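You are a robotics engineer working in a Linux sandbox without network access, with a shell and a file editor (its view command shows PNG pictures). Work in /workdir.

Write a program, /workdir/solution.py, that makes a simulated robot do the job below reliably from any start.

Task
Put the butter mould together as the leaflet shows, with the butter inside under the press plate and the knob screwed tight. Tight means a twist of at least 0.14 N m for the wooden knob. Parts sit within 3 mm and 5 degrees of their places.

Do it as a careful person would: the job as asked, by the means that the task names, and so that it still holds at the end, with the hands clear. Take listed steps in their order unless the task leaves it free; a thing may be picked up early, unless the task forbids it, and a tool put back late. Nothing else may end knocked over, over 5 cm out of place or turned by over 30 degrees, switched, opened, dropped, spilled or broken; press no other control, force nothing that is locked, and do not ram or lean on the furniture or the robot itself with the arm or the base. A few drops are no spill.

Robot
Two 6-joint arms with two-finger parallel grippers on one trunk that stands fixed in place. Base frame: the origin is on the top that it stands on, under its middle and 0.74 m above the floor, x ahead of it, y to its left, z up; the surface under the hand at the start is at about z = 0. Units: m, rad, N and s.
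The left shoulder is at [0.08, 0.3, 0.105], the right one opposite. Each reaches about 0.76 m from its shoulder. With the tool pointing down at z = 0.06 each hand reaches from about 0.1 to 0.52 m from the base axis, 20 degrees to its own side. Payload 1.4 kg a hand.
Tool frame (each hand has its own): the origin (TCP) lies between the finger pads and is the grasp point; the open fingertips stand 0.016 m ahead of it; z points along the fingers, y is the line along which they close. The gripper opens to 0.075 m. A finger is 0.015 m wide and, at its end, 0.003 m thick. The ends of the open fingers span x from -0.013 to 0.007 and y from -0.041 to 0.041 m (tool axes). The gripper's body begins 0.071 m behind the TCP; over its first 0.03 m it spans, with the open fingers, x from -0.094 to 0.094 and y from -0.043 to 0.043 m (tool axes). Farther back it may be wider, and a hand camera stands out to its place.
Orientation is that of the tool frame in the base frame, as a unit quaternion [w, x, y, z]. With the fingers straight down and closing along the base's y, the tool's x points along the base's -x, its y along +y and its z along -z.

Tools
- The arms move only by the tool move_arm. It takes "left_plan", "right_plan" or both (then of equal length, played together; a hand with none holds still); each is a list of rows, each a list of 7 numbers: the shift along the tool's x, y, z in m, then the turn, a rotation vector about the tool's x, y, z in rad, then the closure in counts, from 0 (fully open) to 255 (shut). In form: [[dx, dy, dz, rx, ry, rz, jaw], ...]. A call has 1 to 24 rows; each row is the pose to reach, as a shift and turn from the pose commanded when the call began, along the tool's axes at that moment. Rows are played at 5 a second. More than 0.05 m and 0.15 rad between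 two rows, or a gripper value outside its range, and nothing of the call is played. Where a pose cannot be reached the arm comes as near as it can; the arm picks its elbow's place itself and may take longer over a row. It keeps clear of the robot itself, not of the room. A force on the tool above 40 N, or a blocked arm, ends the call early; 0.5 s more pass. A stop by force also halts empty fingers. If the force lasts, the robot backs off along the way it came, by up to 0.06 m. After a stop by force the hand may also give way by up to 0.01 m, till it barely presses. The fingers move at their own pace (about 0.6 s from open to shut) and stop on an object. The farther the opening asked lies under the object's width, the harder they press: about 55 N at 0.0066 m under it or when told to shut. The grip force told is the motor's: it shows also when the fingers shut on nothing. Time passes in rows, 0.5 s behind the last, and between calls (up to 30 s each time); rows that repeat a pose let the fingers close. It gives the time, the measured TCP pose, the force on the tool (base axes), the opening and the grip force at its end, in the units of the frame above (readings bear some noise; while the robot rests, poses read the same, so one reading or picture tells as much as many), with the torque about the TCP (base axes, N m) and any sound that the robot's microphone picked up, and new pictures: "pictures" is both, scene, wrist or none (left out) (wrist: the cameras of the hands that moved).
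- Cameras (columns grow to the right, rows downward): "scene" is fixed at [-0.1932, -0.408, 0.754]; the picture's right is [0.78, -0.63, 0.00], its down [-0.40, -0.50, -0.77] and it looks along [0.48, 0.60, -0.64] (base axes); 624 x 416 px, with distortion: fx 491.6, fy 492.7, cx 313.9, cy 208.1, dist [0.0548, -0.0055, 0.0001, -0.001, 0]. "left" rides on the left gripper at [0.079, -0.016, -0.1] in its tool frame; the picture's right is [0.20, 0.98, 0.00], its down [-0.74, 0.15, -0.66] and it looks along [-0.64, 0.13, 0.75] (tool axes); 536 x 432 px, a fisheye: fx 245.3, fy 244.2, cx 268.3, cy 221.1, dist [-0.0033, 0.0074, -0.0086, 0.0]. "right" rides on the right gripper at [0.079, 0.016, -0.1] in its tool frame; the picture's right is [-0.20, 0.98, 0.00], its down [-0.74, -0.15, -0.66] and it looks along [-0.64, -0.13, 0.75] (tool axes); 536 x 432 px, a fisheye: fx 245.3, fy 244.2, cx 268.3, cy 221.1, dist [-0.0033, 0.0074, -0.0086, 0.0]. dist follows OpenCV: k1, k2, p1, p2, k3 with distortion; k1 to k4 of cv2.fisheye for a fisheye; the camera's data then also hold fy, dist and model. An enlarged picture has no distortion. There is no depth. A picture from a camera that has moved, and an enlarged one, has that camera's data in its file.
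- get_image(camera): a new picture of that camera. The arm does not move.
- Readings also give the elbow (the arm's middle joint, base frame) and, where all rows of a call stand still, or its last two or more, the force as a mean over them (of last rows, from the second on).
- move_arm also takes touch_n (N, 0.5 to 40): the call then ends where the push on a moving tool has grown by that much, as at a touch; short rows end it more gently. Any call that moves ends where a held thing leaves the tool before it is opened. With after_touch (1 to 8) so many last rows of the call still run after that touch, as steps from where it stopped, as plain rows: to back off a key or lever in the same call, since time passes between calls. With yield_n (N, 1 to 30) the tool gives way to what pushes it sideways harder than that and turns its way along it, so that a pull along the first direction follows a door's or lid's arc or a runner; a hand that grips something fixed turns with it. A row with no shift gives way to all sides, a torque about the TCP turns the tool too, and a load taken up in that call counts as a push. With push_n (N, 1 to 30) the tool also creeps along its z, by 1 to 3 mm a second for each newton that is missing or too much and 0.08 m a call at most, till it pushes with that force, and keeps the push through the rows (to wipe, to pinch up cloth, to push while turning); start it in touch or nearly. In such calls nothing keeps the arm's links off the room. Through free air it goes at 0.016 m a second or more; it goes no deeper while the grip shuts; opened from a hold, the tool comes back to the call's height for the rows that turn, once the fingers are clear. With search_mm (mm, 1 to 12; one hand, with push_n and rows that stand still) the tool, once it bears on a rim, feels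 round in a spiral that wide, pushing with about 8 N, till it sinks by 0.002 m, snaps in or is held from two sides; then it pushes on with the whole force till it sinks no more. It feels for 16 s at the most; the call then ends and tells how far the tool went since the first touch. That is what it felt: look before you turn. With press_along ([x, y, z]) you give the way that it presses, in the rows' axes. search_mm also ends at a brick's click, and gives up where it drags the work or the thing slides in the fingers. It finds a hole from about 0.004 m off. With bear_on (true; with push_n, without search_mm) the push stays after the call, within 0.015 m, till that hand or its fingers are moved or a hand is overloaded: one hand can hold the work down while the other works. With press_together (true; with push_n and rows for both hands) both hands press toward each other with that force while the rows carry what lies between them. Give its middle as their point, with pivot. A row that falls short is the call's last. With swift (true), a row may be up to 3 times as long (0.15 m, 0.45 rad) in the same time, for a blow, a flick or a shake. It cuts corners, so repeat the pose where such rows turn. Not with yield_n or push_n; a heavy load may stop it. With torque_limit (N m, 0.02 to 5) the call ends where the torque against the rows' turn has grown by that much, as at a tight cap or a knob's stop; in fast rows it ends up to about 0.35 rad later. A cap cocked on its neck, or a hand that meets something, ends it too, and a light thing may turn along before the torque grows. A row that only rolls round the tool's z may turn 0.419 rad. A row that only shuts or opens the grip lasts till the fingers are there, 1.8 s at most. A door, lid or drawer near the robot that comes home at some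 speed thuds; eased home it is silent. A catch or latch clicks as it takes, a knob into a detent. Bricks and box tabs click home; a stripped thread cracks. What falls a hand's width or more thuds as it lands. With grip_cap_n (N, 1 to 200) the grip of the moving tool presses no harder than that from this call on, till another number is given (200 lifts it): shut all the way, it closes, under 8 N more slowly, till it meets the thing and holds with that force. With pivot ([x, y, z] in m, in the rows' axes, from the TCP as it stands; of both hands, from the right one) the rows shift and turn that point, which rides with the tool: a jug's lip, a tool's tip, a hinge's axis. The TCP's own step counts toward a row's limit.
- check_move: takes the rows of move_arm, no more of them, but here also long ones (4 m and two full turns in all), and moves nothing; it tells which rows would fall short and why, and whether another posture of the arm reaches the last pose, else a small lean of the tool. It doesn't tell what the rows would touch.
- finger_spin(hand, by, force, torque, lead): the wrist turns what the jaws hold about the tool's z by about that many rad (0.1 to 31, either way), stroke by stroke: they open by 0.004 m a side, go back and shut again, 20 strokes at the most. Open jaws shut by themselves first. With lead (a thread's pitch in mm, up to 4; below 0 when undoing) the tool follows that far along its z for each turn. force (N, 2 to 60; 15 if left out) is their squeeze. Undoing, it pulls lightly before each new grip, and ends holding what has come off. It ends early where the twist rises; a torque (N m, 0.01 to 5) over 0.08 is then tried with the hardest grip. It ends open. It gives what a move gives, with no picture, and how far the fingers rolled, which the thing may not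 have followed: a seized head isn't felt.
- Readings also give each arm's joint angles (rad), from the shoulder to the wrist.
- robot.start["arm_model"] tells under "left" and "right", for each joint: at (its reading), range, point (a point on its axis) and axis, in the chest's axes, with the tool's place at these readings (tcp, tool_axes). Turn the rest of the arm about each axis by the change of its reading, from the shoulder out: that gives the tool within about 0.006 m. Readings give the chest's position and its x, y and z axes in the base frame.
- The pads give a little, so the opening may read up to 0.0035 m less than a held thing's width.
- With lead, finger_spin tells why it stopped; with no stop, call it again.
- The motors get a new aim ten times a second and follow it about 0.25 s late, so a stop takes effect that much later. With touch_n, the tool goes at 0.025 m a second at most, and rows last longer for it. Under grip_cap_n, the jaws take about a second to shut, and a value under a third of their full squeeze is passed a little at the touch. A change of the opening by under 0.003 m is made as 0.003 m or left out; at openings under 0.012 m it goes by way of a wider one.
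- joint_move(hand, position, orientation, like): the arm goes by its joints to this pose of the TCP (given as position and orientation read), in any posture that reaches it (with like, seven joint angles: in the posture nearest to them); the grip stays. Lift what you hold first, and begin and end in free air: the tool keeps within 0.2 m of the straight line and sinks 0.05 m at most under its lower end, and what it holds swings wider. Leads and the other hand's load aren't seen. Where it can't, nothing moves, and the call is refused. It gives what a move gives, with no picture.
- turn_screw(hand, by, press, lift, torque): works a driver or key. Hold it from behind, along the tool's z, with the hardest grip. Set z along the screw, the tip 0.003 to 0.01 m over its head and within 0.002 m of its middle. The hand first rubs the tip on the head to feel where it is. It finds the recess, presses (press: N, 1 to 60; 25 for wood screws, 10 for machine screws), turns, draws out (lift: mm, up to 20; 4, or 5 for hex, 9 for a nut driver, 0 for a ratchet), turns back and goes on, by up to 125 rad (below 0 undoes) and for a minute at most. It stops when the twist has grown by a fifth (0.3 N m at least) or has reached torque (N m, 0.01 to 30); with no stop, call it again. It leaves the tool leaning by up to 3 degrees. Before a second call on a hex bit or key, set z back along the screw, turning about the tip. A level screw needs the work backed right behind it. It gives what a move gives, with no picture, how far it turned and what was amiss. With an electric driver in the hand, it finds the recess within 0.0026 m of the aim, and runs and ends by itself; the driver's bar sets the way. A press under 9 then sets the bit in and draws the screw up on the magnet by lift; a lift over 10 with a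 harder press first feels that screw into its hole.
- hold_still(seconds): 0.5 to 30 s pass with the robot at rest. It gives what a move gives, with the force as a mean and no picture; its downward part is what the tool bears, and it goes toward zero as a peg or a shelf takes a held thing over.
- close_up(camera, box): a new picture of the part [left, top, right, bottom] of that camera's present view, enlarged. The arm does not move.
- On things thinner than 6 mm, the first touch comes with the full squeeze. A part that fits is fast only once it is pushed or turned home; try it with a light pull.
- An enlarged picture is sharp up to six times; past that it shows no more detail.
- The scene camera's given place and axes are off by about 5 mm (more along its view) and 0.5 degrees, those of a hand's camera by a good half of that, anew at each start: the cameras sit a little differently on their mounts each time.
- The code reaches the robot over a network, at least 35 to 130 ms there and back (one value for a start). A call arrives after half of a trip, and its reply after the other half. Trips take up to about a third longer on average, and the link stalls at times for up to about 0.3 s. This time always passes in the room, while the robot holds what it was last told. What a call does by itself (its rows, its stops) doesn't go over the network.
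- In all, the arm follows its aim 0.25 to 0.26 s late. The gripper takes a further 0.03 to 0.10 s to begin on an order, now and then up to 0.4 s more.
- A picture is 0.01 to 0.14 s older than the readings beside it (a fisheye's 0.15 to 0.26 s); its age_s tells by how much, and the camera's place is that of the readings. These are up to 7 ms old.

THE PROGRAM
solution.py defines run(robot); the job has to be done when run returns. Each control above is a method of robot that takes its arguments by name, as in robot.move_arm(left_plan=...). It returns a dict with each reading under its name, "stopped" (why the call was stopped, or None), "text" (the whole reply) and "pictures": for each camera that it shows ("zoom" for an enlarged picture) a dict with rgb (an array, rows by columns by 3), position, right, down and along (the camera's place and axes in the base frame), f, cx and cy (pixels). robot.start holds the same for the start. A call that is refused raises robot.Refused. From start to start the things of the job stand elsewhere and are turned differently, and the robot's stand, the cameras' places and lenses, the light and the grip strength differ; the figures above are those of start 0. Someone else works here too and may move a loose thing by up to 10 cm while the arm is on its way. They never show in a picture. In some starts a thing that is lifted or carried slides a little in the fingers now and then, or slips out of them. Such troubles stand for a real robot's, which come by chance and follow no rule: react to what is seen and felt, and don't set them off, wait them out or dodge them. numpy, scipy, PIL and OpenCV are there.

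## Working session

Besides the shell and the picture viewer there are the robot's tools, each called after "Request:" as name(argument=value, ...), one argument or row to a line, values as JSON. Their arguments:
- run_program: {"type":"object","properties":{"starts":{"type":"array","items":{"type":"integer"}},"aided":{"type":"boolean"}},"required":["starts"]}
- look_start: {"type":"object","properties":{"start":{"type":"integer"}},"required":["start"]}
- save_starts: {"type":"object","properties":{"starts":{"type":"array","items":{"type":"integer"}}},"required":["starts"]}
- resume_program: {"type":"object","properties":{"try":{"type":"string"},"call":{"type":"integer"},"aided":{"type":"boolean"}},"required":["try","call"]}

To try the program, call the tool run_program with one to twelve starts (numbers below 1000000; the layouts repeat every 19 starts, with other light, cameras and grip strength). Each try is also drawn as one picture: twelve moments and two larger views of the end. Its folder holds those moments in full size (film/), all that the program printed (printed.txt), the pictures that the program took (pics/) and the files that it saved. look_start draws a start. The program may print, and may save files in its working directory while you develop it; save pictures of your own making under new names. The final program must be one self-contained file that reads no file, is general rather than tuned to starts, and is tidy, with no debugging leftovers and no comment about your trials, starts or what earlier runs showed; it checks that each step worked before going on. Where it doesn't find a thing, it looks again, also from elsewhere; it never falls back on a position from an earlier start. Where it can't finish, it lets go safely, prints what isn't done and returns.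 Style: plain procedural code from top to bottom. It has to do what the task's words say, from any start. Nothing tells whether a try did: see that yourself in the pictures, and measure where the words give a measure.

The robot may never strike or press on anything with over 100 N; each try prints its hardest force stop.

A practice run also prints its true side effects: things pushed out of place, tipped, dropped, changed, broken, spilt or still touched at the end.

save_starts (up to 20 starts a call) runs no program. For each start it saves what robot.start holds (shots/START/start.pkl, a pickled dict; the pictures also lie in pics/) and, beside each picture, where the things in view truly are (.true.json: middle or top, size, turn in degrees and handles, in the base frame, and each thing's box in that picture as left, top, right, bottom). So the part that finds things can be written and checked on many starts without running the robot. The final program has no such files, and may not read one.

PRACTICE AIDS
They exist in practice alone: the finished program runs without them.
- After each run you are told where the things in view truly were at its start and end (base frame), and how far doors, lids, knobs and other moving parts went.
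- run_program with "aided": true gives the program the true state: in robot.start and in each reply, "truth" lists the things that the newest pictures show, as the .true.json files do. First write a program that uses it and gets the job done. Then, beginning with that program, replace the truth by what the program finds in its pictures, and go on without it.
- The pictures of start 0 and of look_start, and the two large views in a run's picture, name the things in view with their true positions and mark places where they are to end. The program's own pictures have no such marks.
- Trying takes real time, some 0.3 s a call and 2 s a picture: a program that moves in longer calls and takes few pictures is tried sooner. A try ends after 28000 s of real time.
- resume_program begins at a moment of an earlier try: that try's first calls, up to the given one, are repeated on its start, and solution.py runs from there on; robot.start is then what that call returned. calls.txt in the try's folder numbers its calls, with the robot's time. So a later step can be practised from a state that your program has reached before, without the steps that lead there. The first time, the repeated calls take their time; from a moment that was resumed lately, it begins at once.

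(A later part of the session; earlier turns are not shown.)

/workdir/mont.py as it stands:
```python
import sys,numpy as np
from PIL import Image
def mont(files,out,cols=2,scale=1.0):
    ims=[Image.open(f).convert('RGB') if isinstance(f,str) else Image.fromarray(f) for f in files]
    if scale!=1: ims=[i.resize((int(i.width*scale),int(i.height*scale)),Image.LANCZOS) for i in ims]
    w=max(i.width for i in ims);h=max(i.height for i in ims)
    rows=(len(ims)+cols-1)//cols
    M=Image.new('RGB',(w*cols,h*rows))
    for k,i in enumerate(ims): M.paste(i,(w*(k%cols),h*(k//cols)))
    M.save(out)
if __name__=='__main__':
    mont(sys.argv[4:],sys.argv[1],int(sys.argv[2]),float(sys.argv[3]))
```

View /workdir/runs/040_start31/film.png

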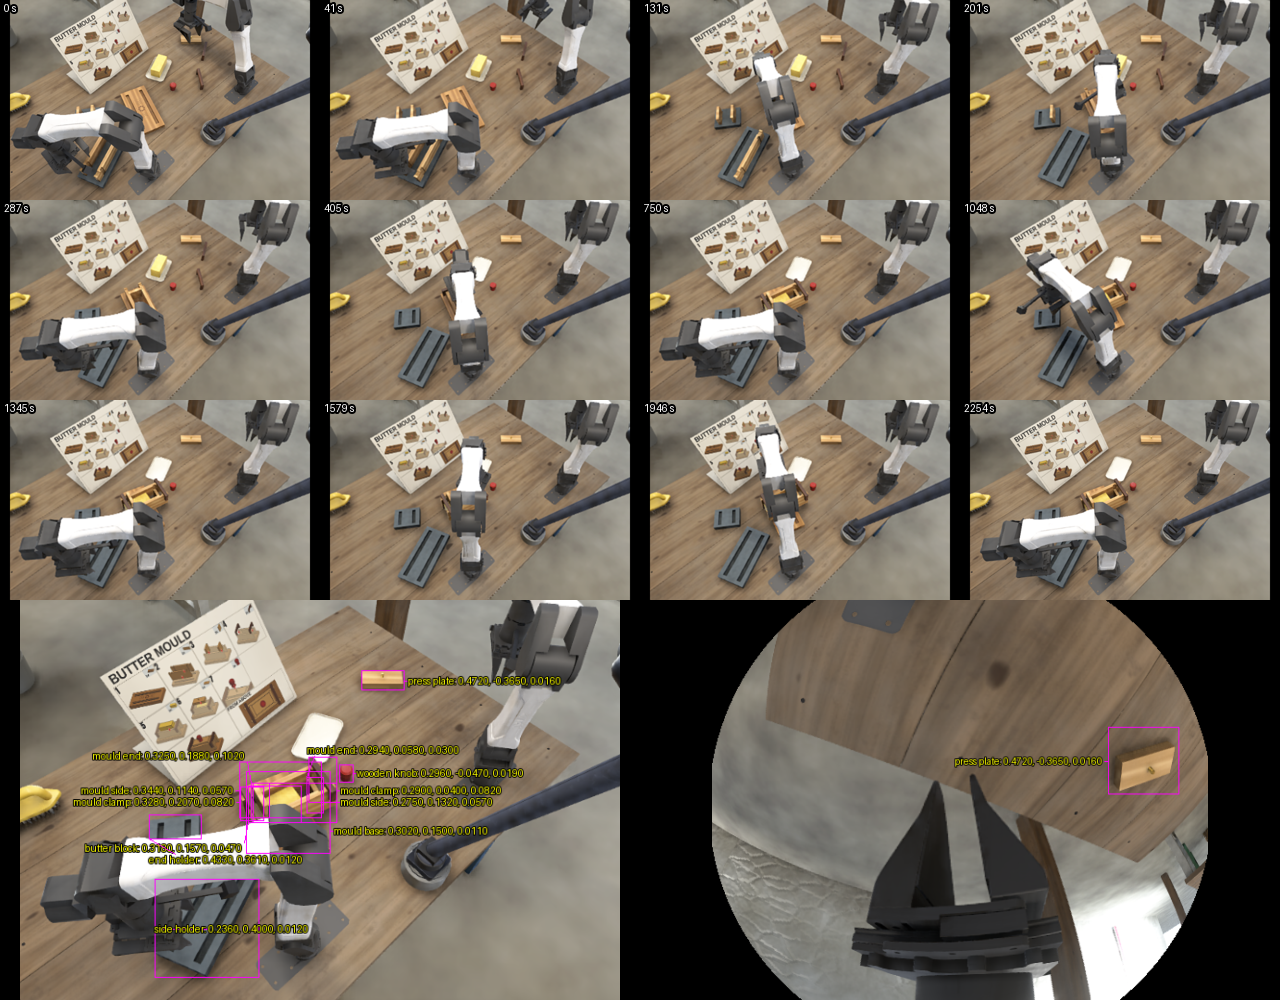

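```bash
cd /workdir; for s in 31 37 33 35; do echo == $s; grep -an 'CHECKPOINT butter1' runs/040_start$s/full.txt; awk '/CHECKPOINT butter1/{f=1} f{print; n++} n>16{exit}' runs/040_start$s/full.txt | cut -c1-260; done; ls runs/040_start31 | grep -i 'butter'
```

```text
== 31
87:CHECKPOINT butter1 214
CHECKPOINT butter1 214
pick butter left pitch 0.5 width 0.05 
  refit butter 0.57 0.46 271 [-1.5  1.   3.3  0.3  0.8 -0.2]
  alike ['87']
  refit butter 0.57 0.42 257 [ 0.3 -1.2  0.5 -0.2  0.2  0.2]
  short [ 0.6 -0.2 -2.2 -0.3 -0.1  0. ]  then [ 0.6 -0.2 -2.2 -0.3 -0.1  0. ] skew 0.0
  width 0.0482 3.4
  load 0.52  [ 0.2  1.1 -1.   0.2 -1.7  0.1] mould 0.48 0.39 off [13.   0.3 67.3 -1.4 -0.6 -0.3] [('true 65', 2)]
  load 0.55  [-0.2  1.2 -1.   0.1 -1.6  0.1] mould 0.50 0.44 off [ 6.2 -2.9 57.  -0.2 -2.4  0.4] [('true 54', 3)]
  load 0.51  [ 0.6  1.1 -0.7  0.2 -2.3  0.2] mould 0.56 0.50 off [ 0.8  0.3 65.6 -0.1  0.6 -0.4] [('true 66', 1)]
  load 0.57  [-0.3  1.2 -1.1  0.1 -1.5  0.1] mould 0.50 0.43 off [-0.1 -1.2 53.7  0.4 -1.1  0.3] [('true 52', 2)]
TRIAL butter True 54.9 [-0.1 -1.2 53.7  0.4 -1.1  0.3] [('true 52', 2)]
 mould 0.13 0.09Trouble: the base is not where it was.
CHECKPOINT trouble248 248
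  search ['-0.27', '-0.09', '-0.04', '-0.18', '-0.09', '0.18', '0.06', '-0.03', '0.01', '0.17', '0.13']
SEEK base 3 0.15 (0.21) [198.6 185.4  -0.2] [ 0. -0.  1.] ('err', array([-102.1,   34.5,   34.8]), 'tilt', 0, 'vs 2')
  search ['-0.25', '0.07', '-0.09', '0.05', '0.00', '0.11', '-0.23', '0.13', '0.13']
== 37
90:CHECKPOINT butter1 224
CHECKPOINT butter1 224
pick butter left pitch 0.3 width 0.05 
  refit butter 0.58 0.46 247 [-2.5 -0.1  1.   0.5  1.6 -0.2]
  alike ['81']
  refit butter 0.47 0.32 276 [ 0.4 -1.   0.8  0.3 -1.2  0.1]
  short [-2.5 -0.1 -3.3  0.   0.8  0. ]  then [-2.5 -0.1 -3.3  0.   0.8  0. ] skew 0.0
  width 0.0485 2.9
  load 0.54  [-1.6  1.  -1.8  0.5 -0.5  0.3] mould 0.55 0.43 off [ 3.  -4.  66.8 -0.4  1.1 -0. ] [('true 66', 1)]
  load 0.52  [-1.7  1.  -1.6  0.5 -0.3  0.2] mould 0.53 0.44 off [ 2.1 -3.2 61.5 -0.8 -1.2  0. ] [('true 59', 2)]
  load 0.55  [-1.5  0.9 -1.8  0.5 -0.7  0.3] mould 0.54 0.39 off [ 0.2  0.1 66.2  0.1  0.1 -0.1] [('true 66', 1)]
  load 0.53  [-2.   0.9 -1.7  0.3 -0.7  0.2] mould 0.52 0.39 off [-0.5 -1.2 51.7 -0.3 -0.1  0.3] [('true 51', 2)]
TRIAL butter True 52.0 [-0.5 -1.2 51.7 -0.3 -0.1  0.3] [('true 51', 2)]
 mould 0.17 0.12Trouble: the base is not where it was.
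CHECKPOINT trouble255 255
  search ['-0.32', '0.02', '0.02', '0.01', '-0.05', '0.10', '-0.29', '0.16', '-0.05', '0.08', '0.17']
SEEK base 3 0.17 (0.18) [217.2 119.    6.5] [ 0. -0.  1.] ('err', array([-5.9, -1. , 41.4]), 'tilt', 0, 'vs 4')
   [call 263 move_arm: None | ['heard: thud']]
== 33
87:CHECKPOINT butter1 212
CHECKPOINT butter1 212
pick butter right pitch 0.2 width 0.05 
  refit butter 0.78 0.73 214 [2.1 0.3 0.3 0.2 0.2 0.2]
  alike ['113']
  refit butter 0.67 0.62 213 [ 0.7 -0.2 -0.6 -0.2 -0.4 -0.1]
  short [-1.2 -1.1  2.   0.1  0.3  0.1]  then [ 0.1 -0.4  1.   0.3  0.1 -0.1] skew 0.0
  width 0.0486 2.9
   [call 225 move_arm: stopped in row 6 (right hand): the held thing left the tool; the commanded pose is now the measured one | []]
Trouble: the butter slipped out of the fingers.
CHECKPOINT trouble225 225
  search ['0.59', '0.52', '0.36', '0.36', '0.36', '0.36', '0.58', '0.36', '0.59', '0.36', '0.00', '0.60']
SEEK butter 3 0.58 (0.59) [ 467.4 -111.8    1.4] [0.  0.1 1. ] ('err', array([ 2.5,  0.9, -2.7]), 'tilt', 0, 'vs 5')
  search ['0.31', '0.20', '0.09', '0.31', '0.32', '0.36', '0.31', '0.29', '0.25', '0.34', '0.00', '0.31']
SEEK butter 3 0.31 (0.39) [ 463.6 -112.7    2.7] [-0.  -0.1  1. ] ('err', array([-0.1,  0.3, -1.5]), 'tilt', 0, 'vs 7')
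  search ['0.63', '0.64', '0.63', '0.64', '0.62', '0.60', '0.56', '0.55', '0.59', '0.63', '0.01', '0.64']
SEEK butter 16 0.63 (0.68) [ 469.3 -113.5   52.4] [ 0.   0.1 -1. ] ('err', array([ 1. , -0.6, -1.5]), 'tilt', 0, 'vs 177')
  search ['0.44', '0.29', '0.46', '0.29', '0.29', '0.29', '0.29', '0.48', '0.44', '0.20', '0.00', '0.44']
== 35
88:CHECKPOINT butter1 216
CHECKPOINT butter1 216
pick butter right pitch 0.1 width 0.05 
  refit butter 0.48 0.38 240 [-0.  -0.3 -0.5 -0.1  0.3 -0.2]
  alike ['55']
  refit butter 0.56 0.38 243 [-0.  -0.1  0.5  0.3  0.1  0.1]
  short [-0.2  1.2 -0.7  0.5 -0.1 -0.2]  then [-0.2  1.2 -0.7  0.5 -0.1 -0.2] skew 0.0
   [call 225 move_arm: stopped in row 1 (right hand): the held thing left the tool; the commanded pose is now the measured one | []]
  width 0.0474 7.0
  load 0.61  [-1.4 -0.8  3.7  0.2  0.6 -0.3] mould 0.53 0.46 off [-0.5  2.7 60.1  0.7 -1.5 -0.3] [('true 65', 1)]
  load 0.57  [-1.4 -0.8  3.7  0.3  0.6 -0.2] mould 0.51 0.47 off [ 0.3  1.3 60.9  0.8 -0.8  0.1] [('true 66', 1)]
  load 0.51  [ 1.4 -0.7  1.1 -0.2 -3.6 -0.8] mould 0.58 0.53 off [ 0.6 -0.7 67.5 -0.5  3.7  0.7] [('true 70', 1)]
  load 0.52  [ 0.9 -0.7  1.5  0.1 -2.9 -0.7] mould 0.55 0.51 off [-2.1  0.  67.   0.2  0.3 -0.4] [('true 69', 2)]
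  load 0.45  [ 0.3 -0.3  1.1 -0.  -1.6 -0.3] mould 0.54 0.49 off [ 0.9 -0.1 53.6 -0.2 -1.1 -0.4] [('true 54', 3)]
TRIAL butter True 54.7 [ 0.9 -0.1 53.6 -0.2 -1.1 -0.4] [('true 54', 3)]
 mould 0.58 0.51
INSPECT butter 0.56 210 -0.9 [ 0.2  0.7 -1.4  0.1  0.4 -0.2] [('true 0', 0)]
CHECKPOINT plate1 253
butter1.pkl
v045_work_butter.jpg
v046_work_butter.jpg
v047_work_butter.jpg
v048_work_butter.jpg
```

```bash
cd /workdir; cat src/d_plan.py
```

```text
# ---------------------------------------------------------------- the parts and their places

# Where the parts belong, in the base's frame and in the leaflet's order.
PLACES = {
    'side': [flat(0, -0.035, 0.012, 0), flat(0, 0.035, 0.012, np.pi)],
    'end': [flat(x, 0, 0.022, np.pi / 2) for x in (-0.066, 0.066)],
    'clamp': [flat(x, 0, 0.052, np.pi / 2) for x in (-0.0854, 0.0854)],
    'butter': [shift(z=0.022)],
    'plate': [shift(z=0.072)],
    'knob': [shift(z=0.092)],
}

# How a part is held to be put in (mm): the width between the fingers, the height of their
# tips over its foot, and how far they rise to be well clear of it.
GRIPS = {'side': (14, 42, 40), 'end': (12, 35, 37), 'clamp': (14, 27, 25), 'butter': (50, 31, 32),
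         'plate': (54, 8, 37), 'knob': (32, 10, 40)}

# The blocks by which a part that has fallen over can be taken.
BLOCKS = {
    'side': [(-75, 75, -7, 7, 0, 70)],
    'end': [(-32.5, 32.5, -6, 6, 0, 60)],
    'clamp': [(-42, 42, -7, 7, 25, 40), (-55, -43, -7, 7, 0, 40), (43, 55, -7, 7, 0, 40)],
    'butter': [(-57, 57, -25, 25, 0, 50)],
    'plate': [(-59, 59, -27, 27, 0, 20)],
    'knob': [(-16, 16, -16, 16, 14, 38), (-13, 13, -13, 13, 0, 10)],
}

# A tight part goes in tilted, with the lower edge that the camera sees first.  It sways while it
# sinks, till that edge finds the gap, slides up to the gap's end and is then laid level.  Each line:
# the rows to get there, that edge's offset along the part and its height over its place (mm), the
# tilt (degrees), how far this edge and the far one sway across, and how far the part sways along (mm).
ENTRIES = {
    'side': ((0, -4, 15, 4, 0, 0, 0), (24, -4, 5, 4, 2.5, 2.5, 0), (6, -3, -1, 4, 2.5, 2.5, 0), (6, 5, -1, 4, 1, 1, 0),
             (18, 5, -3, 0, 1, 2.5, 0), (6, 2, -6, -1, 1, 2, 0), (3, 0, -5, 0, 0, 0, 0)),
    'end': ((0, -2, 65, 8, 0, 0, 0), (24, -2, 56, 8, 2, 2, 0), (6, 2.5, 55, 8, 1, 1, 0), (24, 2.5, 54, 0, 1, 2.5, 0),
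            (6, 1.5, 47, 0, 1, 2.5, 0)),
    'clamp': ((0, 4, 36, 7, 0, 0, 0), (5, 4, 16, 7, 0, 0, 0), (5, -2, 16, 7, 0, 0, 0), (6, -2, 15, 0, 0, 0, 0),
              (3, 0, 9, 0, 0, 0, 0), (18, 0, 3, 0, 2, 2, 0), (12, 0, 1, 0, 3.5, 3.5, 0), (6, 0, -4, 0, 2, 3.5, 0),
              (3, 0, -4, 0, 0, 0, 0)),
    'butter': ((0, 0, 66, 0, 0, 0, 0), (12, 0, 52, 0, 1, 1, 0)),
    'plate': ((0, -3, 15, 4, 0, 0, 0), (24, -3, 5, 4, 2.5, 2.5, 0), (6, 4, 4, 4, 1, 1, 0), (24, 3.5, 1, 0, 1, 3, 0),
              (3, 0, 0, 0, 0, 0, 0)),
    'knob': ((0, 0, 16, 0, 0, 0, 0), (12, 0, 9.5, 0, 1, 1, 1), (12, 0, 7, 0, 2.5, 2.5, 2.5), (3, 0, 4, 0, 0, 0, 0)),
}

# In mm over its place: a part meets its guides at the first height, and has found its way in once it lies lower
# than the second.  It is then lowered to the third and let go, and has to be seen lower than the fourth.
HEIGHTS = {'side': (10, 4, -5, 3.5), 'end': (60, 55.5, -5, 3.5), 'clamp': (27, 3.2, -4, 3.2), 'butter': (60, 58, 27, 10),
           'plate': (10, 6, 0, 4), 'knob': (12, 9.8, 4, 9.8)}


def turns_of(world, kind):
    """The poses, in the base's frame, in which a part fills one of the places that are left."""
    angles = np.arange(0, 2 * np.pi, {'side': 2, 'knob': 0.125}.get(kind, 1) * np.pi)
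    return (np.array(world.places[kind])[:, None] @ turn(2, angles)).reshape(-1, 4, 4)


def righted(thing, T):
    """Of the poses in which a thing looks the same as at T, the most upright one."""
    if thing.kind == 'knob':
        return T @ turn(2, np.arctan2(T[2, 1], T[2, 0]))
    corners = thing.shape['corners']
    same = [S for S in about(thing.shape['middle'], QUARTER_TURNS)
            if np.linalg.norm(moved(S, corners)[:, None] - corners, axis=-1).min(1).max() < MM]
    return max(T @ same, key=lambda T: T[2, 2])


def levelled(thing, T, floor):
    """The pose T set flat on a floor of this height."""
    tilt = np.cross(T[:3, :3] @ T[2, :3].round(), (0, 0, 1))
    T = about(moved(T, thing.shape['middle']), from_step(np.r_[0, 0, 0, tilt])) @ T
    return shift(z=floor - moved(T, thing.shape['corners'])[:, 2].min()) @ T


def look_alikes(thing, T):
    """The pose T, and others in which the thing has nearly the same outline."""
    turns = {'side': [turn(axis, np.pi) for axis in range(3)], 'end': [turn(1, np.pi / 2)], 'knob': [turn(0, np.pi)]}
    return [T] + [T @ about(thing.shape['middle'], S) for S in turns.get(thing.kind, [])]


def entry(part, hand):
    """The part's poses, row by row, on its way into its place (which is the origin)."""
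    keys = np.array(ENTRIES[part.kind], float)
    rows = np.arange(keys[:, 0].sum() + 1)
    along, height, tilt = (np.interp(rows, np.cumsum(keys[:, 0]), values) for values in keys.T[1:4])
    sways = np.repeat(keys[:, 4:], np.maximum(keys[:, 0], 1).astype(int), 0).T * MM
    first, far, lengthwise = sways * np.sin((rows + [[0], [0], [1.5]]) * np.pi / 3)
    near = np.sign(hand[0, 0] + 1e-9)
    edge = near * part.shape['corners'][:, 0].max()
    return (flat(edge + near * along * MM + lengthwise, first, height * MM, (first - far) / (2 * edge))
            @ turn(1, near * tilt * DEG) @ shift(-edge))


def leaning(part, angles):
    """Turns of a part that tip it sideways in the mouth of its guides."""
    return about((0, 0, HEIGHTS[part.kind][0] * MM), turn(0, np.asarray(angles)))


def within_reach(world, arm, place, poses):
    """Poses of the held part against its place, each leaning by as little as the arm's reach allows."""
    angles = np.linspace(-0.2, 0.2, 81)
    leant = leaning(arm.holds, angles)[:, None] @ poses
    room = slack(arm, world.mould.pose @ place @ leant @ inv(arm.grip))
    return leant[np.argmin(abs(angles)[:, None] + 100 * np.maximum(0, 0.025 - room), 0), range(leant.shape[1])]


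# ---------------------------------------------------------------- ways through free air

CARRY = 0.105  # hand and load travel this high, over everything on the table
FOOT = joined_boxes([(-45, 45, -45, 45, 0, 150)], 'black')
WRIST = [box_corners((-94, -8, -36, 36, -230, -71)), box_corners((-10, 96, -30, 30, -140, -88))]


def skin(pieces, spacing):
    """Points all over the surfaces of some convex pieces."""
    shares = np.array([(a, b, 24 - a - b) for a in range(25) for b in range(25 - a)]) / 24
    points = np.vstack([(shares @ piece[ConvexHull(piece).simplices]).reshape(-1, 3) for piece in pieces])
    return np.vstack([points[np.unique((points / spacing).round(), axis=0, return_index=True)[1]], *pieces])


FINGER = skin(hand_shape(0)['pieces'][:1], 0.006)
PALM = skin(hand_shape(0)['pieces'][2:] + WRIST, 0.016)


def hand_points(opening):
    finger = FINGER + (0, opening / 2, 0)
    return np.vstack([finger, finger * (1, -1, 1), PALM])


def whole_hand(opening):
    return with_planes({'pieces': hand_shape(opening)['pieces'] + WRIST})


def standing(world, *but):
    """Shapes and poses of the things whose places are known."""
    return [(t.shape, t.pose) for t in world.things if not t.lost and not any(t is b for b in but)]


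def obstacles(world, *but):
    """Shapes and poses of what stands on the table, the robot's own feet included."""
    return standing(world, *but) + [(FOOT, shift(x, y)) for x, y in [(0, 0), *(arm.points[0, :2] for arm in world.arms)]]


def clearance(poses, points, things, table=0.0):
    """The least gap, up to 0.03, that points riding at these poses leave to the things and the table."""
    points = moved(np.array(poses), points).reshape(-1, 3)
    gap = points[:, 2].min() - table
    for shape, T in things:
        corners = moved(T, shape['corners'])
        near = points[((points > corners.min(0) - 0.03) & (points < corners.max(0) + 0.03)).all(1)]
        if len(near):
            gap = min(gap, gap_to(shape, moved(inv(T), near)).min())
    return min(gap, 0.03)


def straight(A, B, count):
    """Poses from A on to B's position."""
    return flat(*(np.linspace(0, 1, count) * (B - A)[:3, 3:]), 0) @ A


def lifted(arm, T, rise, points=None):
    """The pose T raised, or raised till the points are that high; the tool leans and draws back where it must."""
    out = T[:3, 3] - arm.points[0]
    heading = turn(2, np.arctan2(out[1], out[0]))
    lean, back = (a.ravel() for a in np.meshgrid(np.arange(-0.6, 0.8, 0.04), np.arange(0, 0.16, 0.01)))
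    poses = about(T[:3, 3], heading @ turn(1, -lean) @ heading.T) @ T
    if points is not None:
        rise = np.maximum(0, rise - (poses[:, 2, :3] @ points.T + poses[:, 2, 3:]).min(1))
        back = back - max(0, 0.2 - np.hypot(*out[:2]))
    poses[:, :3, 3] -= back[:, None] * heading[:3, 0]
    poses[:, 2, 3] += rise
    room = slack(arm, poses)
    return poses[np.argmin(abs(lean) + 6 * back + 100 * np.maximum(0, 0.04 - room))]


def between(arm, A, B, step):
    """Poses after A up to B, with the joints turning evenly by at most step."""
    a, b = backward(arm, A), backward(arm, B)
    if np.isnan(b - a).any():
        raise Trouble('the way is out of reach')
    return forward(arm, np.linspace(a, b, int(np.abs(b - a).max() / step) + 2)[1:])


def route(arm, A, B, points):
    """Poses from A to B by way of the carrying height."""
    first, last = (lifted(arm, T, CARRY, points) for T in (A, B))
    stops = [A, first, *(lifted(arm, T, CARRY, points) for T in between(arm, first, last, 0.5)[:-1]), last, B]
    return np.vstack([between(arm, a, b, 0.07) for a, b in zip(stops, stops[1:])])


def station(arm, bearing, radius, height, roll=0.0, lean=0.0):
    """A hand pose round the arm's foot; a positive bearing is toward the arm's own side."""
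    return (flat(*arm.points[0, :2], 0, arm.side * bearing) @ shift(radius, 0, height)
            @ turn(1, -lean) @ turn(2, arm.side * roll) @ DOWN)


REST = (0.9, 0.2, 0.155)


# ---------------------------------------------------------------- choosing arm and grasp
# A grasp holds the hand's pose in the part's frame, its pose before it goes in, and the width that it closes on.
# Its skew turns it against a part that leans awkwardly; the closing fingers then straighten that part.

TIP = 0.016


def pitched(tips, width, clear, pitches):
    """Grasps with the fingertips at a pose whose z points away from the part."""
    poses = tips @ flat(0, 0, 0.007 * abs(np.sin(pitches)), 0) @ turn(1, pitches) @ DOWN @ shift(z=-TIP)
    return [SimpleNamespace(pose=T, hover=shift(*clear * tips[:3, 2]) @ T, width=width, skew=np.eye(4)) for T in poses]


def usual_grasps(part):
    """The ways to hold a part for putting it in."""
    width, height, clear = np.array(GRIPS[part.kind]) * MM
    return [grasp for spin in np.arange(0, 2 * np.pi, np.pi / 8 if part.kind == 'knob' else np.pi)
            for grasp in pitched(flat(0, 0, height, spin), width, clear, np.arange(-0.7, 0.71, 0.1))]


def all_grasps(part):
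    """The ways to hold a part from any of its sides."""
    grasps = []
    for block, R in itertools.product(BLOCKS[part.kind], QUARTER_TURNS):
        spans = np.reshape(block, (3, 2)) * MM
        length, width, height = abs(np.ptp(spans, axis=1) @ R[:3, :3])
        depth = min(0.022, height - 0.0025)
        for along in {0, min(0, 0.015 - length / 2) * 0.8, max(0, length / 2 - 0.015) * 0.8} if width < OPEN else ():
            tips = shift(*spans.mean(1)) @ R @ shift(along, 0, height / 2 - depth)
            grasps += pitched(tips, width, depth + 0.02, np.arange(-0.9, 0.91, 0.15))
    return [grasp for grasp in grasps if gap_to(part.shape, moved(grasp.pose, hand_points(grasp.width))).min() > -MM]


def effort(world, parts, grasps, most_lean=1.0):
    """How awkward it is for each arm, with each grasp, at each of a part's poses; infinite where it can't."""
    parts = np.reshape(parts, (-1, 4, 4))
    poses, hovers = (np.array(each)[:, None] for each in zip(*((g.pose, g.hover) for g in grasps)))
    lean = np.arccos(np.clip(-poses[:, 0, :3, 2] @ parts[:, 2, :3].T, -1, 1))
    costs = np.full((2, *lean.shape), np.inf)
    g, k = np.nonzero(lean < most_lean)
    for arm, cost in zip(world.arms, costs):
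        room = np.minimum(slack(arm, parts[k] @ poses[g, 0]), slack(arm, parts[k] @ hovers[g, 0]))
        cost[g, k] = np.where(room > 0.03, lean[g, k] + 0.03 / np.maximum(room, 0.03), np.inf)
    return costs


def cheapest(costs, fine):
    """The index of the least finite cost that passes a test, or None."""
    for index in zip(*np.unravel_index(np.argsort(costs, axis=None)[:400], costs.shape)):
        if np.isfinite(costs[index]) and fine(*index):
            return index
    return None


def sweep(T, grasp):
    """The hand's poses on its way to a part at T."""
    return T @ straight(grasp.hover, grasp.pose, 5)


def picks(world, part, grasps, skews):
    """Those grasps that can take the part where it lies, each with its skew and opening, and their costs for each arm."""
    grasps = [SimpleNamespace(**vars(g) | {'skew': g.pose @ turn(0, angle) @ inv(g.pose)}) for g in grasps for angle in skews]
    costs = effort(world, part.pose, [SimpleNamespace(pose=g.skew @ g.pose, hover=g.skew @ g.hover) for g in grasps])[..., 0]
    things = obstacles(world, part) + [(part.shape, part.pose)]
    for g in np.nonzero(np.isfinite(costs).any(0))[0]:
        grasp = grasps[g]
        for room in (0.02, 0.008):
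            grasp.opening = min(OPEN, grasp.width + room)
            gap = clearance(sweep(part.pose @ grasp.skew, grasp), hand_points(grasp.opening), things, -0.003)
            if gap > 0.001:
                break
        costs[:, g] += 0.001 / gap + 0.008 / room + RANDOM.uniform(0, 0.3 * world.troubles) if gap > 0.001 else np.inf
    usable = np.isfinite(costs).any(0)
    return list(itertools.compress(grasps, usable)), costs[:, usable]


def puts(world, part, grasps):
    """What it costs each arm to put the part in with each grasp at each of its places; it leans only if it must."""
    places = world.mould.pose @ turns_of(world, part.kind)
    ways = [entry(part, grasp.pose)[[-1, 0]] @ grasp.pose for grasp in grasps + usual_grasps(part)[:30]]
    for lean in (0, 0.07, 0.14):
        costs = np.minimum(*(effort(world, places, [SimpleNamespace(pose=low @ last, hover=high @ shift(z=0.005) @ first)
                                                    for last, first in ways])
                             for low, high in leaning(part, np.outer((lean, -lean), (0.6, 1)))))
        if np.isfinite(costs).any():
            return 2 * costs[:, :len(grasps)]
    raise Trouble(f'neither hand reaches the place of the {part.kind}')


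def free_spots(world, part, lying=np.eye(4)):
    """Poses on the bare table for a part that lies in a certain way, and what it costs to go on from each."""
    hull = ConvexHull(world.extent).equations
    x, y, yaw = RANDOM.uniform((0.14, -0.45, 0), (0.48, 0.55, 2 * np.pi), (4000, 3)).T
    spots = flat(x, y, 0, yaw)[(np.c_[x, y] @ hull[:, :2].T + hull[:, 2]).max(1) < 0] @ lying
    taken = np.ones((400, 800), np.uint8)
    for shape, T in obstacles(world, part):
        cv2.fillConvexPoly(taken, cv2.convexHull((moved(T, shape['corners'])[:, 1::-1] * 500 + (400, 0)).astype(np.int32)), 0)
    gaps = cv2.distanceTransform(taken, cv2.DIST_L2, 3) / 500
    cells = (moved(spots, part.shape['point'][::8])[..., :2] * 500 + (0, 400)).astype(int)
    gap = gaps[cells[..., 0], cells[..., 1]].min(1)
    roomy = np.nonzero(gap > 0.012)[0][:500]
    spots, grasps = spots[roomy], usual_grasps(part)[:45]
    onward = (effort(world, spots, grasps) + puts(world, part, grasps).min(2, keepdims=True)).min((0, 1))
    return spots, np.minimum(onward, 10 + 10 * abs(spots[:, 1, 3])) + 0.02 / gap[roomy]


def has_room(world, part, T, grasp, opening):
    """Whether the hand can leave a part at T."""
    return clearance(sweep(T, grasp), hand_points(min(OPEN, opening)), obstacles(world, part), -0.002) > 0


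def plan_meeting(world, part, grasps, to_pick):
    """The arm and grasp to take a fallen part with, the other hand's grasp, and the pose in the air where they meet."""
    seconds = [grasp for grasp in all_grasps(part) if grasp.pose[2, 2] < -0.72 and (grasp.hover - grasp.pose)[2, 3] > 0.01]
    meetings = np.tile(np.eye(4), (1500, 1, 1))
    meetings[:, :3, :3] = Rotation.random(1500, RANDOM).as_matrix()
    meetings[:, :3, 3] = RANDOM.uniform((0.24, -0.04, 0.18), (0.38, 0.04, 0.25), (1500, 3))
    meetings = meetings @ shift(*-part.shape['middle'])
    giving, taking = (effort(world, meetings, each, 1.35) ** 2 for each in (grasps, seconds))
    where, costs = np.zeros((2, len(grasps), len(seconds)), int), np.zeros((2, len(grasps), len(seconds)))
    for a, g in np.ndindex(2, len(grasps)):
        both = giving[a, g] + taking[1 - a]
        where[a, g], costs[a, g] = both.argmin(1), both.min(1) + 2 * to_pick[a, g]

    def apart(a, g, s):
        T = meetings[where[a, g, s]]
        seconds[s].opening = min(OPEN, seconds[s].width + 0.02)
        pairs = [(world.arms[a], grasps[g], seconds[s]), (world.arms[1 - a], seconds[s], grasps[g])]
        if any(clearance(sweep(T, own), hand_points(own.opening), [(whole_hand(other.opening), T @ other.pose)]) < 0.008
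               for _, own, other in pairs):
            return False
        return all(clearance(route(arm, T @ own.hover, station(arm, *REST), PALM), hand_points(own.opening),
                             [(whole_hand(other.opening), T @ other.pose), (part.shape, T)]) > 0.008
                   for arm, own, other in pairs)

    index = cheapest(costs, apart)
    if index is None:
        return None
    a, g, s = index
    return SimpleNamespace(arm=world.arms[a], grasp=grasps[g], place=None, second=seconds[s], meeting=meetings[where[index]])


def plan_move(world, part, skews):
    """How to bring a part straight to one of its places, or else upright to a spot from where that can be done."""
    places = turns_of(world, part.kind)
    grasps, to_pick = picks(world, part, usual_grasps(part), skews)
    if grasps:
        goals = world.mould.pose @ shift(z=max(HEIGHTS[part.kind][2], 0) * MM + 0.004) @ places
        index = cheapest(to_pick[..., None] + puts(world, part, grasps),
                         lambda _, g, k: has_room(world, part, goals[k], grasps[g], grasps[g].width + 0.004))
        if index:
            return SimpleNamespace(arm=world.arms[index[0]], grasp=grasps[index[1]], place=places[index[2]], second=None)
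    if not grasps or part.pose[2, 2] < 0.9:
        grasps, to_pick = picks(world, part, all_grasps(part), skews)
    if not grasps:
        return None
    spots, onward = free_spots(world, part)
    costs = to_pick[..., None] + effort(world, spots, grasps) + onward
    costs[:, [clearance([grasp.pose], hand_points(grasp.opening), []) < 0.002 for grasp in grasps]] = np.inf
    index = cheapest(costs, lambda _, g, k: has_room(world, part, spots[k], grasps[g], grasps[g].opening))
    if index:
        return SimpleNamespace(arm=world.arms[index[0]], grasp=grasps[index[1]], place=None, second=None)
    return plan_meeting(world, part, grasps, to_pick)
```

```bash
cd /workdir; sed -n 236,256p runs/040_start31/calls.txt | cut -c1-250; ls runs/040_start31/pics | awk -F_ '$1>=240 && $1<=250' | head -30; ls runs/040_start31/pics | tail -3
```

```text
236 414.5 s get_image
237 414.6 s close_up
238 414.6 s close_up
239 418.9 s move_arm
240 418.9 s get_image
241 419.0 s close_up
242 419.1 s close_up
243 424.3 s move_arm
244 430.1 s move_arm
245 432.3 s move_arm
246 432.4 s get_image
247 432.4 s close_up
248 432.5 s close_up
249 438.5 s move_arm
250 438.5 s get_image
251 443.0 s move_arm
252 443.1 s get_image
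253 447.5 s move_arm
254 447.6 s get_image
255 482.9 s move_arm
256 485.9 s move_arm
242_right.json
242_right.png
243_zoom.json
243_zoom.png
244_zoom.json
244_zoom.png
250_left.json
250_left.png
840_left.png
841_zoom.json
841_zoom.png
```

```bash
cd /workdir; ls runs/040_start31/pics | sed -n '1,6p'; ls runs/040_start31/pics | grep png | awk -F_ '$1>=125 && $1<=160' | tr '\n' ' '; grep -c . runs/040_start31/calls.txt; awk '$1<=248 && ($4=="get_image"||$4=="close_up")' runs/040_start31/calls.txt | wc -l;  awk '$1<=255 && ($4=="get_image"||$4=="close_up")' runs/040_start37/calls.txt | wc -l
```

```text
000_left.json
000_left.png
000_right.json
000_right.png
000_scene.json
000_scene.png
125_zoom.png 126_zoom.png 128_left.png 129_zoom.png 130_zoom.png 135_left.png 136_zoom.png 137_zoom.png 142_left.png 143_zoom.png 144_zoom.png 147_left.png 148_zoom.png 151_left.png 152_zoom.png 154_left.png 155_zoom.png 160_left.png 783
133
140
```

```bash
cd /workdir; ls runs/040_start31/pics | grep png | awk -F_ '$1>=236 && $1<=275' | tr '\n' ' '; echo; ls runs/040_start37/pics | grep png | awk -F_ '$1>=236 && $1<=280' | tr '\n' ' '; python3 - <<'E'
import json,glob
for f in sorted(glob.glob('/workdir/runs/040_start31/pics/2[4-7]*_left.json')):
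    d=json.load(open(f));print(f[-14:],{k:d[k] for k in d if k in('position','clock','time','age_s')})
E
```

```text
237_right.png 238_zoom.png 239_zoom.png 242_right.png 243_zoom.png 244_zoom.png 250_left.png 251_zoom.png 253_left.png 254_zoom.png 260_left.png 261_zoom.png 262_zoom.png 264_left.png 265_zoom.png 266_zoom.png 268_left.png 269_zoom.png 270_zoom.png 272_left.png 273_zoom.png 274_zoom.png 
238_left.png 239_zoom.png 240_zoom.png 242_left.png 243_zoom.png 244_zoom.png 249_left.png 250_zoom.png 251_zoom.png 254_left.png 255_zoom.png 256_zoom.png 258_left.png 259_zoom.png 262_left.png 263_zoom.png 268_left.png 269_zoom.png 270_zoom.png 272_left.png 273_zoom.png 274_zoom.png 276_left.png 277_zoom.png 278_zoom.png /250_left.json {'position': [0.3647, 0.0092, 0.1375], 'age_s': 0.166}
/253_left.json {'position': [0.3655, 0.0097, 0.104], 'age_s': 0.164}
/260_left.json {'position': [0.1713, 0.1687, 0.1914], 'age_s': 0.178}
/264_left.json {'position': [0.1798, 0.1689, 0.1844], 'age_s': 0.167}
/268_left.json {'position': [0.1806, 0.1673, 0.189], 'age_s': 0.175}
/272_left.json {'position': [0.1828, 0.1671, 0.1779], 'age_s': 0.165}
/279_left.json {'position': [0.1842, 0.1669, 0.1813], 'age_s': 0.179}
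```

```bash
cd /workdir; r=runs/040_start31/pics; python3 mont.py pics/m.png 3 0.9 $r/272_left.png $r/273_zoom.png $r/274_zoom.png $r/279_left.png $r/280_zoom.png $r/281_zoom.png
```

```text
(no output)
```

View /workdir/pics/m.png

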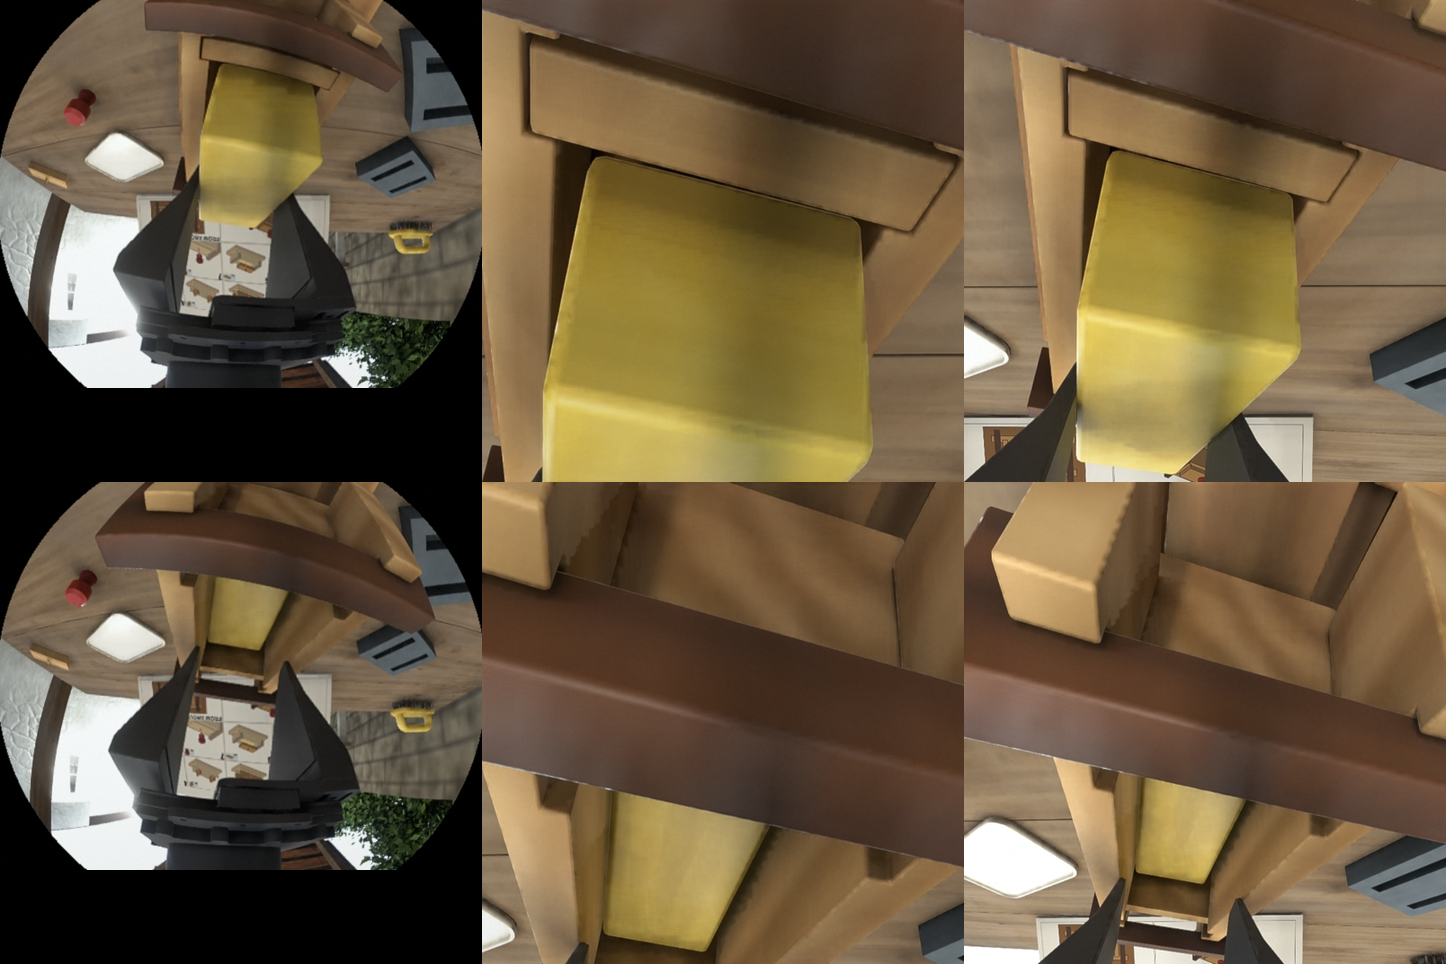

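```bash
cd /workdir; awk '/CHECKPOINT butter1/{f=1} f{print}' runs/040_start33/full.txt | grep -av 'search \[' | cut -c1-200; echo; awk '/CHECKPOINT clamp1/{f=1} f{print}' runs/040_start36/full.txt | grep -av 'search \[' | cut -c1-200 | head -30
```

```text
CHECKPOINT butter1 212
pick butter right pitch 0.2 width 0.05 
  refit butter 0.78 0.73 214 [2.1 0.3 0.3 0.2 0.2 0.2]
  alike ['113']
  refit butter 0.67 0.62 213 [ 0.7 -0.2 -0.6 -0.2 -0.4 -0.1]
  short [-1.2 -1.1  2.   0.1  0.3  0.1]  then [ 0.1 -0.4  1.   0.3  0.1 -0.1] skew 0.0
  width 0.0486 2.9
   [call 225 move_arm: stopped in row 6 (right hand): the held thing left the tool; the commanded pose is now the measured one | []]
Trouble: the butter slipped out of the fingers.
CHECKPOINT trouble225 225
SEEK butter 3 0.58 (0.59) [ 467.4 -111.8    1.4] [0.  0.1 1. ] ('err', array([ 2.5,  0.9, -2.7]), 'tilt', 0, 'vs 5')
SEEK butter 3 0.31 (0.39) [ 463.6 -112.7    2.7] [-0.  -0.1  1. ] ('err', array([-0.1,  0.3, -1.5]), 'tilt', 0, 'vs 7')
SEEK butter 16 0.63 (0.68) [ 469.3 -113.5   52.4] [ 0.   0.1 -1. ] ('err', array([ 1. , -0.6, -1.5]), 'tilt', 0, 'vs 177')
SEEK butter 3 0.48 (0.49) [ 444.4 -112.6   28.5] [ 0.   1.  -0.1] ('err', array([ 2.4,  0.5, -2.6]), 'tilt', 0, 'vs 95')
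pick butter right pitch 0.3 width 0.05 
  refit butter 0.56 0.28 214 [-0.2 -0.7  4.2  0.2  0.3  0.3]
  alike ['66']
  refit butter 0.53 0.26 213 [ 0.8  0.1 -0.3 -0.1 -0.3 -0.1]
  short [-0.6 -1.9  0.4 -0.2  0.2  0.4]  then [ 1.8  0.5 -1.9 -0.2  0.1 -0. ] skew 0.0
  width 0.0479 0.0
  width 0.0469 0.0
  width 0.0459 0.1
  width 0.0442 1.6
Trouble: the butter is not where it was.
CHECKPOINT trouble302 302
SEEK butter 3 0.48 (0.55) [ 473.8 -113.2   51.4] [ 0.  -0.1 -1. ] ('err', array([ 0.5,  0.7, -2.4]), 'tilt', 0, 'vs 172')
SEEK butter 3 0.37 (0.48) [ 474.6 -112.5   50.6] [ 0.  -0.1 -1. ] ('err', array([ 2.2,  0.8, -3.3]), 'tilt', 0, 'vs 174')
SEEK butter 16 0.64 (0.69) [ 472.2 -113.6   52.6] [-0. -0. -1.] ('err', array([ 0.9, -0.6, -1.4]), 'tilt', 0, 'vs 177')
SEEK butter 3 0.39 (0.49) [ 469.4 -112.3    1.3] [0.  0.1 1. ] ('err', array([ 1.9,  0.5, -2.9]), 'tilt', 0, 'vs 6')
pick butter right pitch 0.3 width 0.05 
  refit butter 0.42 0.19 255 [ 1.9  2.1  0.6  6.2 -4.5  1.6]
  alike ['43']
  refit butter 0.54 0.27 214 [ 0.1  0.8  0.1 -0.1  0.7 -0.8]
  refit butter 0.49 0.24 213 [ 0.3  0.2  0.3 -0.2  1.2 -0.2]
  short [-0.2 -1.6 -0.3  0.2  1.1  0.1]  then [ 1.  -1.   1.7 -0.1 -0.  -0.1] skew 0.0
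  width 0.0483 0.1
  width 0.0473 0.2
  width 0.0452 0.2
  width 0.0445 1.1
Trouble: the butter is not where it was.
CHECKPOINT trouble383 383
SEEK butter 3 0.50 (0.58) [ 473.5 -110.7    0.1] [0.  0.1 1. ] ('err', array([ 2.1,  0.7, -4. ]), 'tilt', 0, 'vs 6')
SEEK butter 3 0.36 (0.51) [ 451.3 -110.3   27.3] [-0.1 -1.  -0.1] ('err', array([ 2.1,  3.2, -4.5]), 'tilt', 0, 'vs 96')
SEEK butter 16 0.64 (0.69) [ 449.7 -113.    29. ] [-0.   1.  -0.1] ('err', array([ 0.6, -0.7, -1.3]), 'tilt', 0, 'vs 93')
SEEK butter 3 0.39 (0.48) [ 473.2 -111.3    0.7] [-0.  -0.1  1. ] ('err', array([ 1.9,  0.4, -3.5]), 'tilt', 0, 'vs 6')
pick butter right pitch 0.4 width 0.05 
  refit butter 0.47 0.15 237 [ 0.3 -0.7 -0.6 -5.5  2.   0.3]
  alike ['57']
  refit butter 0.51 0.27 214 [-3.4  2.4  1.5 -0.9  5.5 -0.9]
  refit butter 0.52 0.27 214 [-0.   0.5  0.1  1.1 -2.1 -0.3]
  refit butter 0.52 0.28 214 [ 0.6 -0.5  0.  -0.3 -1.   0.1]
  short [-1.8 -1.6  1.3  0.2  0.7 -0.3]  then [-0.4 -1.7  1.7  0.5 -0.1  0.1] skew 0.0
  width 0.0476 0.1
  width 0.0466 0.1
  width 0.0456 0.0
  width 0.0445 0.7
Trouble: the butter is not where it was.
CHECKPOINT trouble467 467
SEEK butter 3 0.57 (0.64) [ 450.8 -112.1   28.3] [-0.  -1.  -0.1] ('err', array([ 1.7,  0.5, -3.2]), 'tilt', 0, 'vs 96')
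SEEK butter 3 0.33 (0.43) [ 470.8 -110.     2.1] [-0.  -0.1  1. ] ('err', array([ 0.2,  1. , -2.2]), 'tilt', 0, 'vs 8')
SEEK butter 16 0.64 (0.69) [ 449.7 -113.3   28.8] [ 0.  -1.  -0.1] ('err', array([ 0.6, -0.8, -1.5]), 'tilt', 0, 'vs 93')
SEEK butter 3 0.36 (0.47) [ 450.8 -111.5   28.3] [ 0.   1.  -0.1] ('err', array([ 1.7,  0.9, -3.4]), 'tilt', 0, 'vs 96')
SEEK butter 16 0.65 (0.67) [ 451.4 -113.    27.9] [-0. -1. -0.] ('err', array([ 2.3, -0.6, -2.2]), 'tilt', 0, 'vs 93')
SEEK butter 3 0.40 (0.49) [ 450.9 -111.8   28.2] [-0.  -1.  -0.1] ('err', array([ 1.8,  0.8, -3.4]), 'tilt', 0, 'vs 96')
pick butter right pitch 0.3 width 0.05 
  refit butter 0.44 0.20 245 [ 3.1  1.   0.7  4.8 -5.5  1.2]
  alike ['47']
  refit butter 0.52 0.25 214 [-0.   1.9  0.5  1.   0.9 -0.8]
  refit butter 0.51 0.25 213 [-0.2  0.   0.1  0.3  1.4 -0.3]
  short [-2.1 -1.7  3.2  0.   1.2  0.3]  then [ 0.9  0.  -0.1 -0.2  0.   0.2] skew 0.0
  width 0.0476 0.1
  width 0.0466 0.0
  width 0.0456 0.1
  width 0.0449 0.1
Trouble: the butter is not where it was.
CHECKPOINT trouble592 592
SEEK butter 3 0.41 (0.57) [ 472.9 -108.9    0.1] [0.  0.2 1. ] ('err', array([ 0.3,  2.2, -4.3]), 'tilt', 0, 'vs 10')
SEEK butter 3 0.46 (0.46) [ 479.6 -110.1    1.8] [0.  0.1 1. ] ('err', array([ 4.5,  1.2, -2.3]), 'tilt', 0, 'vs 4')
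pick butter right pitch 0.5 width 0.05 
  refit butter 0.56 0.28 214 [-0.1 -1.2  4.  -0.4 -0.3 -0.9]
  alike ['65']
  refit butter 0.52 0.25 214 [ 0.   0.2 -0.3  0.1  0.4 -0.2]
  short [-1.4 -1.8  1.7  0.   0.2  0.4]  then [-0.6 -1.4  1.6  0.2 -0.1  0. ] skew 0.0
  width 0.0479 0.0
  width 0.0469 0.1
  width 0.0459 0.1
  width 0.0449 0.2
Trouble: the butter is not where it was.
CHECKPOINT trouble626 626
Trouble: limit.
CHECKPOINT trouble626 626
Not done: butter (1), plate (1), knob (1)

CHECKPOINT clamp1 241
pick clamp right pitch 0.7 width 0.014 
  refit clamp 0.50 0.20 266 [-1.3  0.4  1.1 -0.3 -0.1 -0. ]
  alike ['68']
  refit clamp 0.51 0.21 266 [-0.  -0.4 -0.  -0.   0.1 -0.2]
  refit clamp 0.52 0.23 264 [-0.1 -0.1 -0.2 -0.   0.   0. ]
  refit clamp 0.49 0.21 266 [-0.  -0.  -0.1  0.  -0.1 -0. ]
  short [-23.7  -2.9  21.7  -1.1   0.5  -0.3]  then [-24.4  -3.8  21.6  -1.    0.4  -0.3] skew 0.0
  width 0.0 45.5
Trouble: the clamp is not where it was.
CHECKPOINT trouble260 260
SEEK clamp 3 0.34 (0.41) [ 188.3 -421.5    1.8] [-0. -0.  1.] ('err', array([-2.5,  1. ,  1.8]), 'tilt', 0, 'vs 2')
SEEK clamp 3 0.45 (0.46) [ 189.1 -422.6    1.6] [-0. -0.  1.] ('err', array([-1.7, -0.2,  1.6]), 'tilt', 0, 'vs 1')
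pick clamp right pitch 0.7 width 0.014 
  refit clamp 0.46 0.22 267 [ 0.7 -0.2  1.7 -0.1 -0.6  0. ]
  alike ['56']
  refit clamp 0.46 0.27 262 [ 1.2  0.3 -0.3  0.5  0.5  0.1]
  refit clamp 0.47 0.22 262 [ 0.  -0.  -0.2  0.   0.  -0. ]
  refit clamp 0.48 0.26 262 [-0.  0.  0. -0.  0.  0.]
  short [-21.1   0.6  22.5   0.1   0.9  -0. ]  then [-21.5   0.2  22.2   0.1   0.8  -0.2] skew 0.0
  width 0.0 44.9
Trouble: the clamp is not where it was.
CHECKPOINT trouble295 295
SEEK clamp 3 0.39 (0.46) [ 188.4 -422.5    1.1] [0. 0. 1.] ('err', array([-2.5, -0.1,  1.1]), 'tilt', 0, 'vs 1')
SEEK clamp 3 0.43 (0.46) [ 189.8 -420.8    0.6] [ 0. -0.  1.] ('err', array([-0.9,  1.2,  0.6]), 'tilt', 0, 'vs 1')
pick clamp right pitch 0.7 width 0.014 
  refit clamp 0.53 0.35 273 [-1.  -2.   0.2 -0.1  0.4 -0.1]
  alike ['78']
  refit clamp 0.60 0.21 171 [-1.6  1.2  0.4  0.8 -0.4 -0.1]
  refit clamp 0.49 0.20 262 [ 0.1  0.5  0.5  0.2 -0.   0. ]
```

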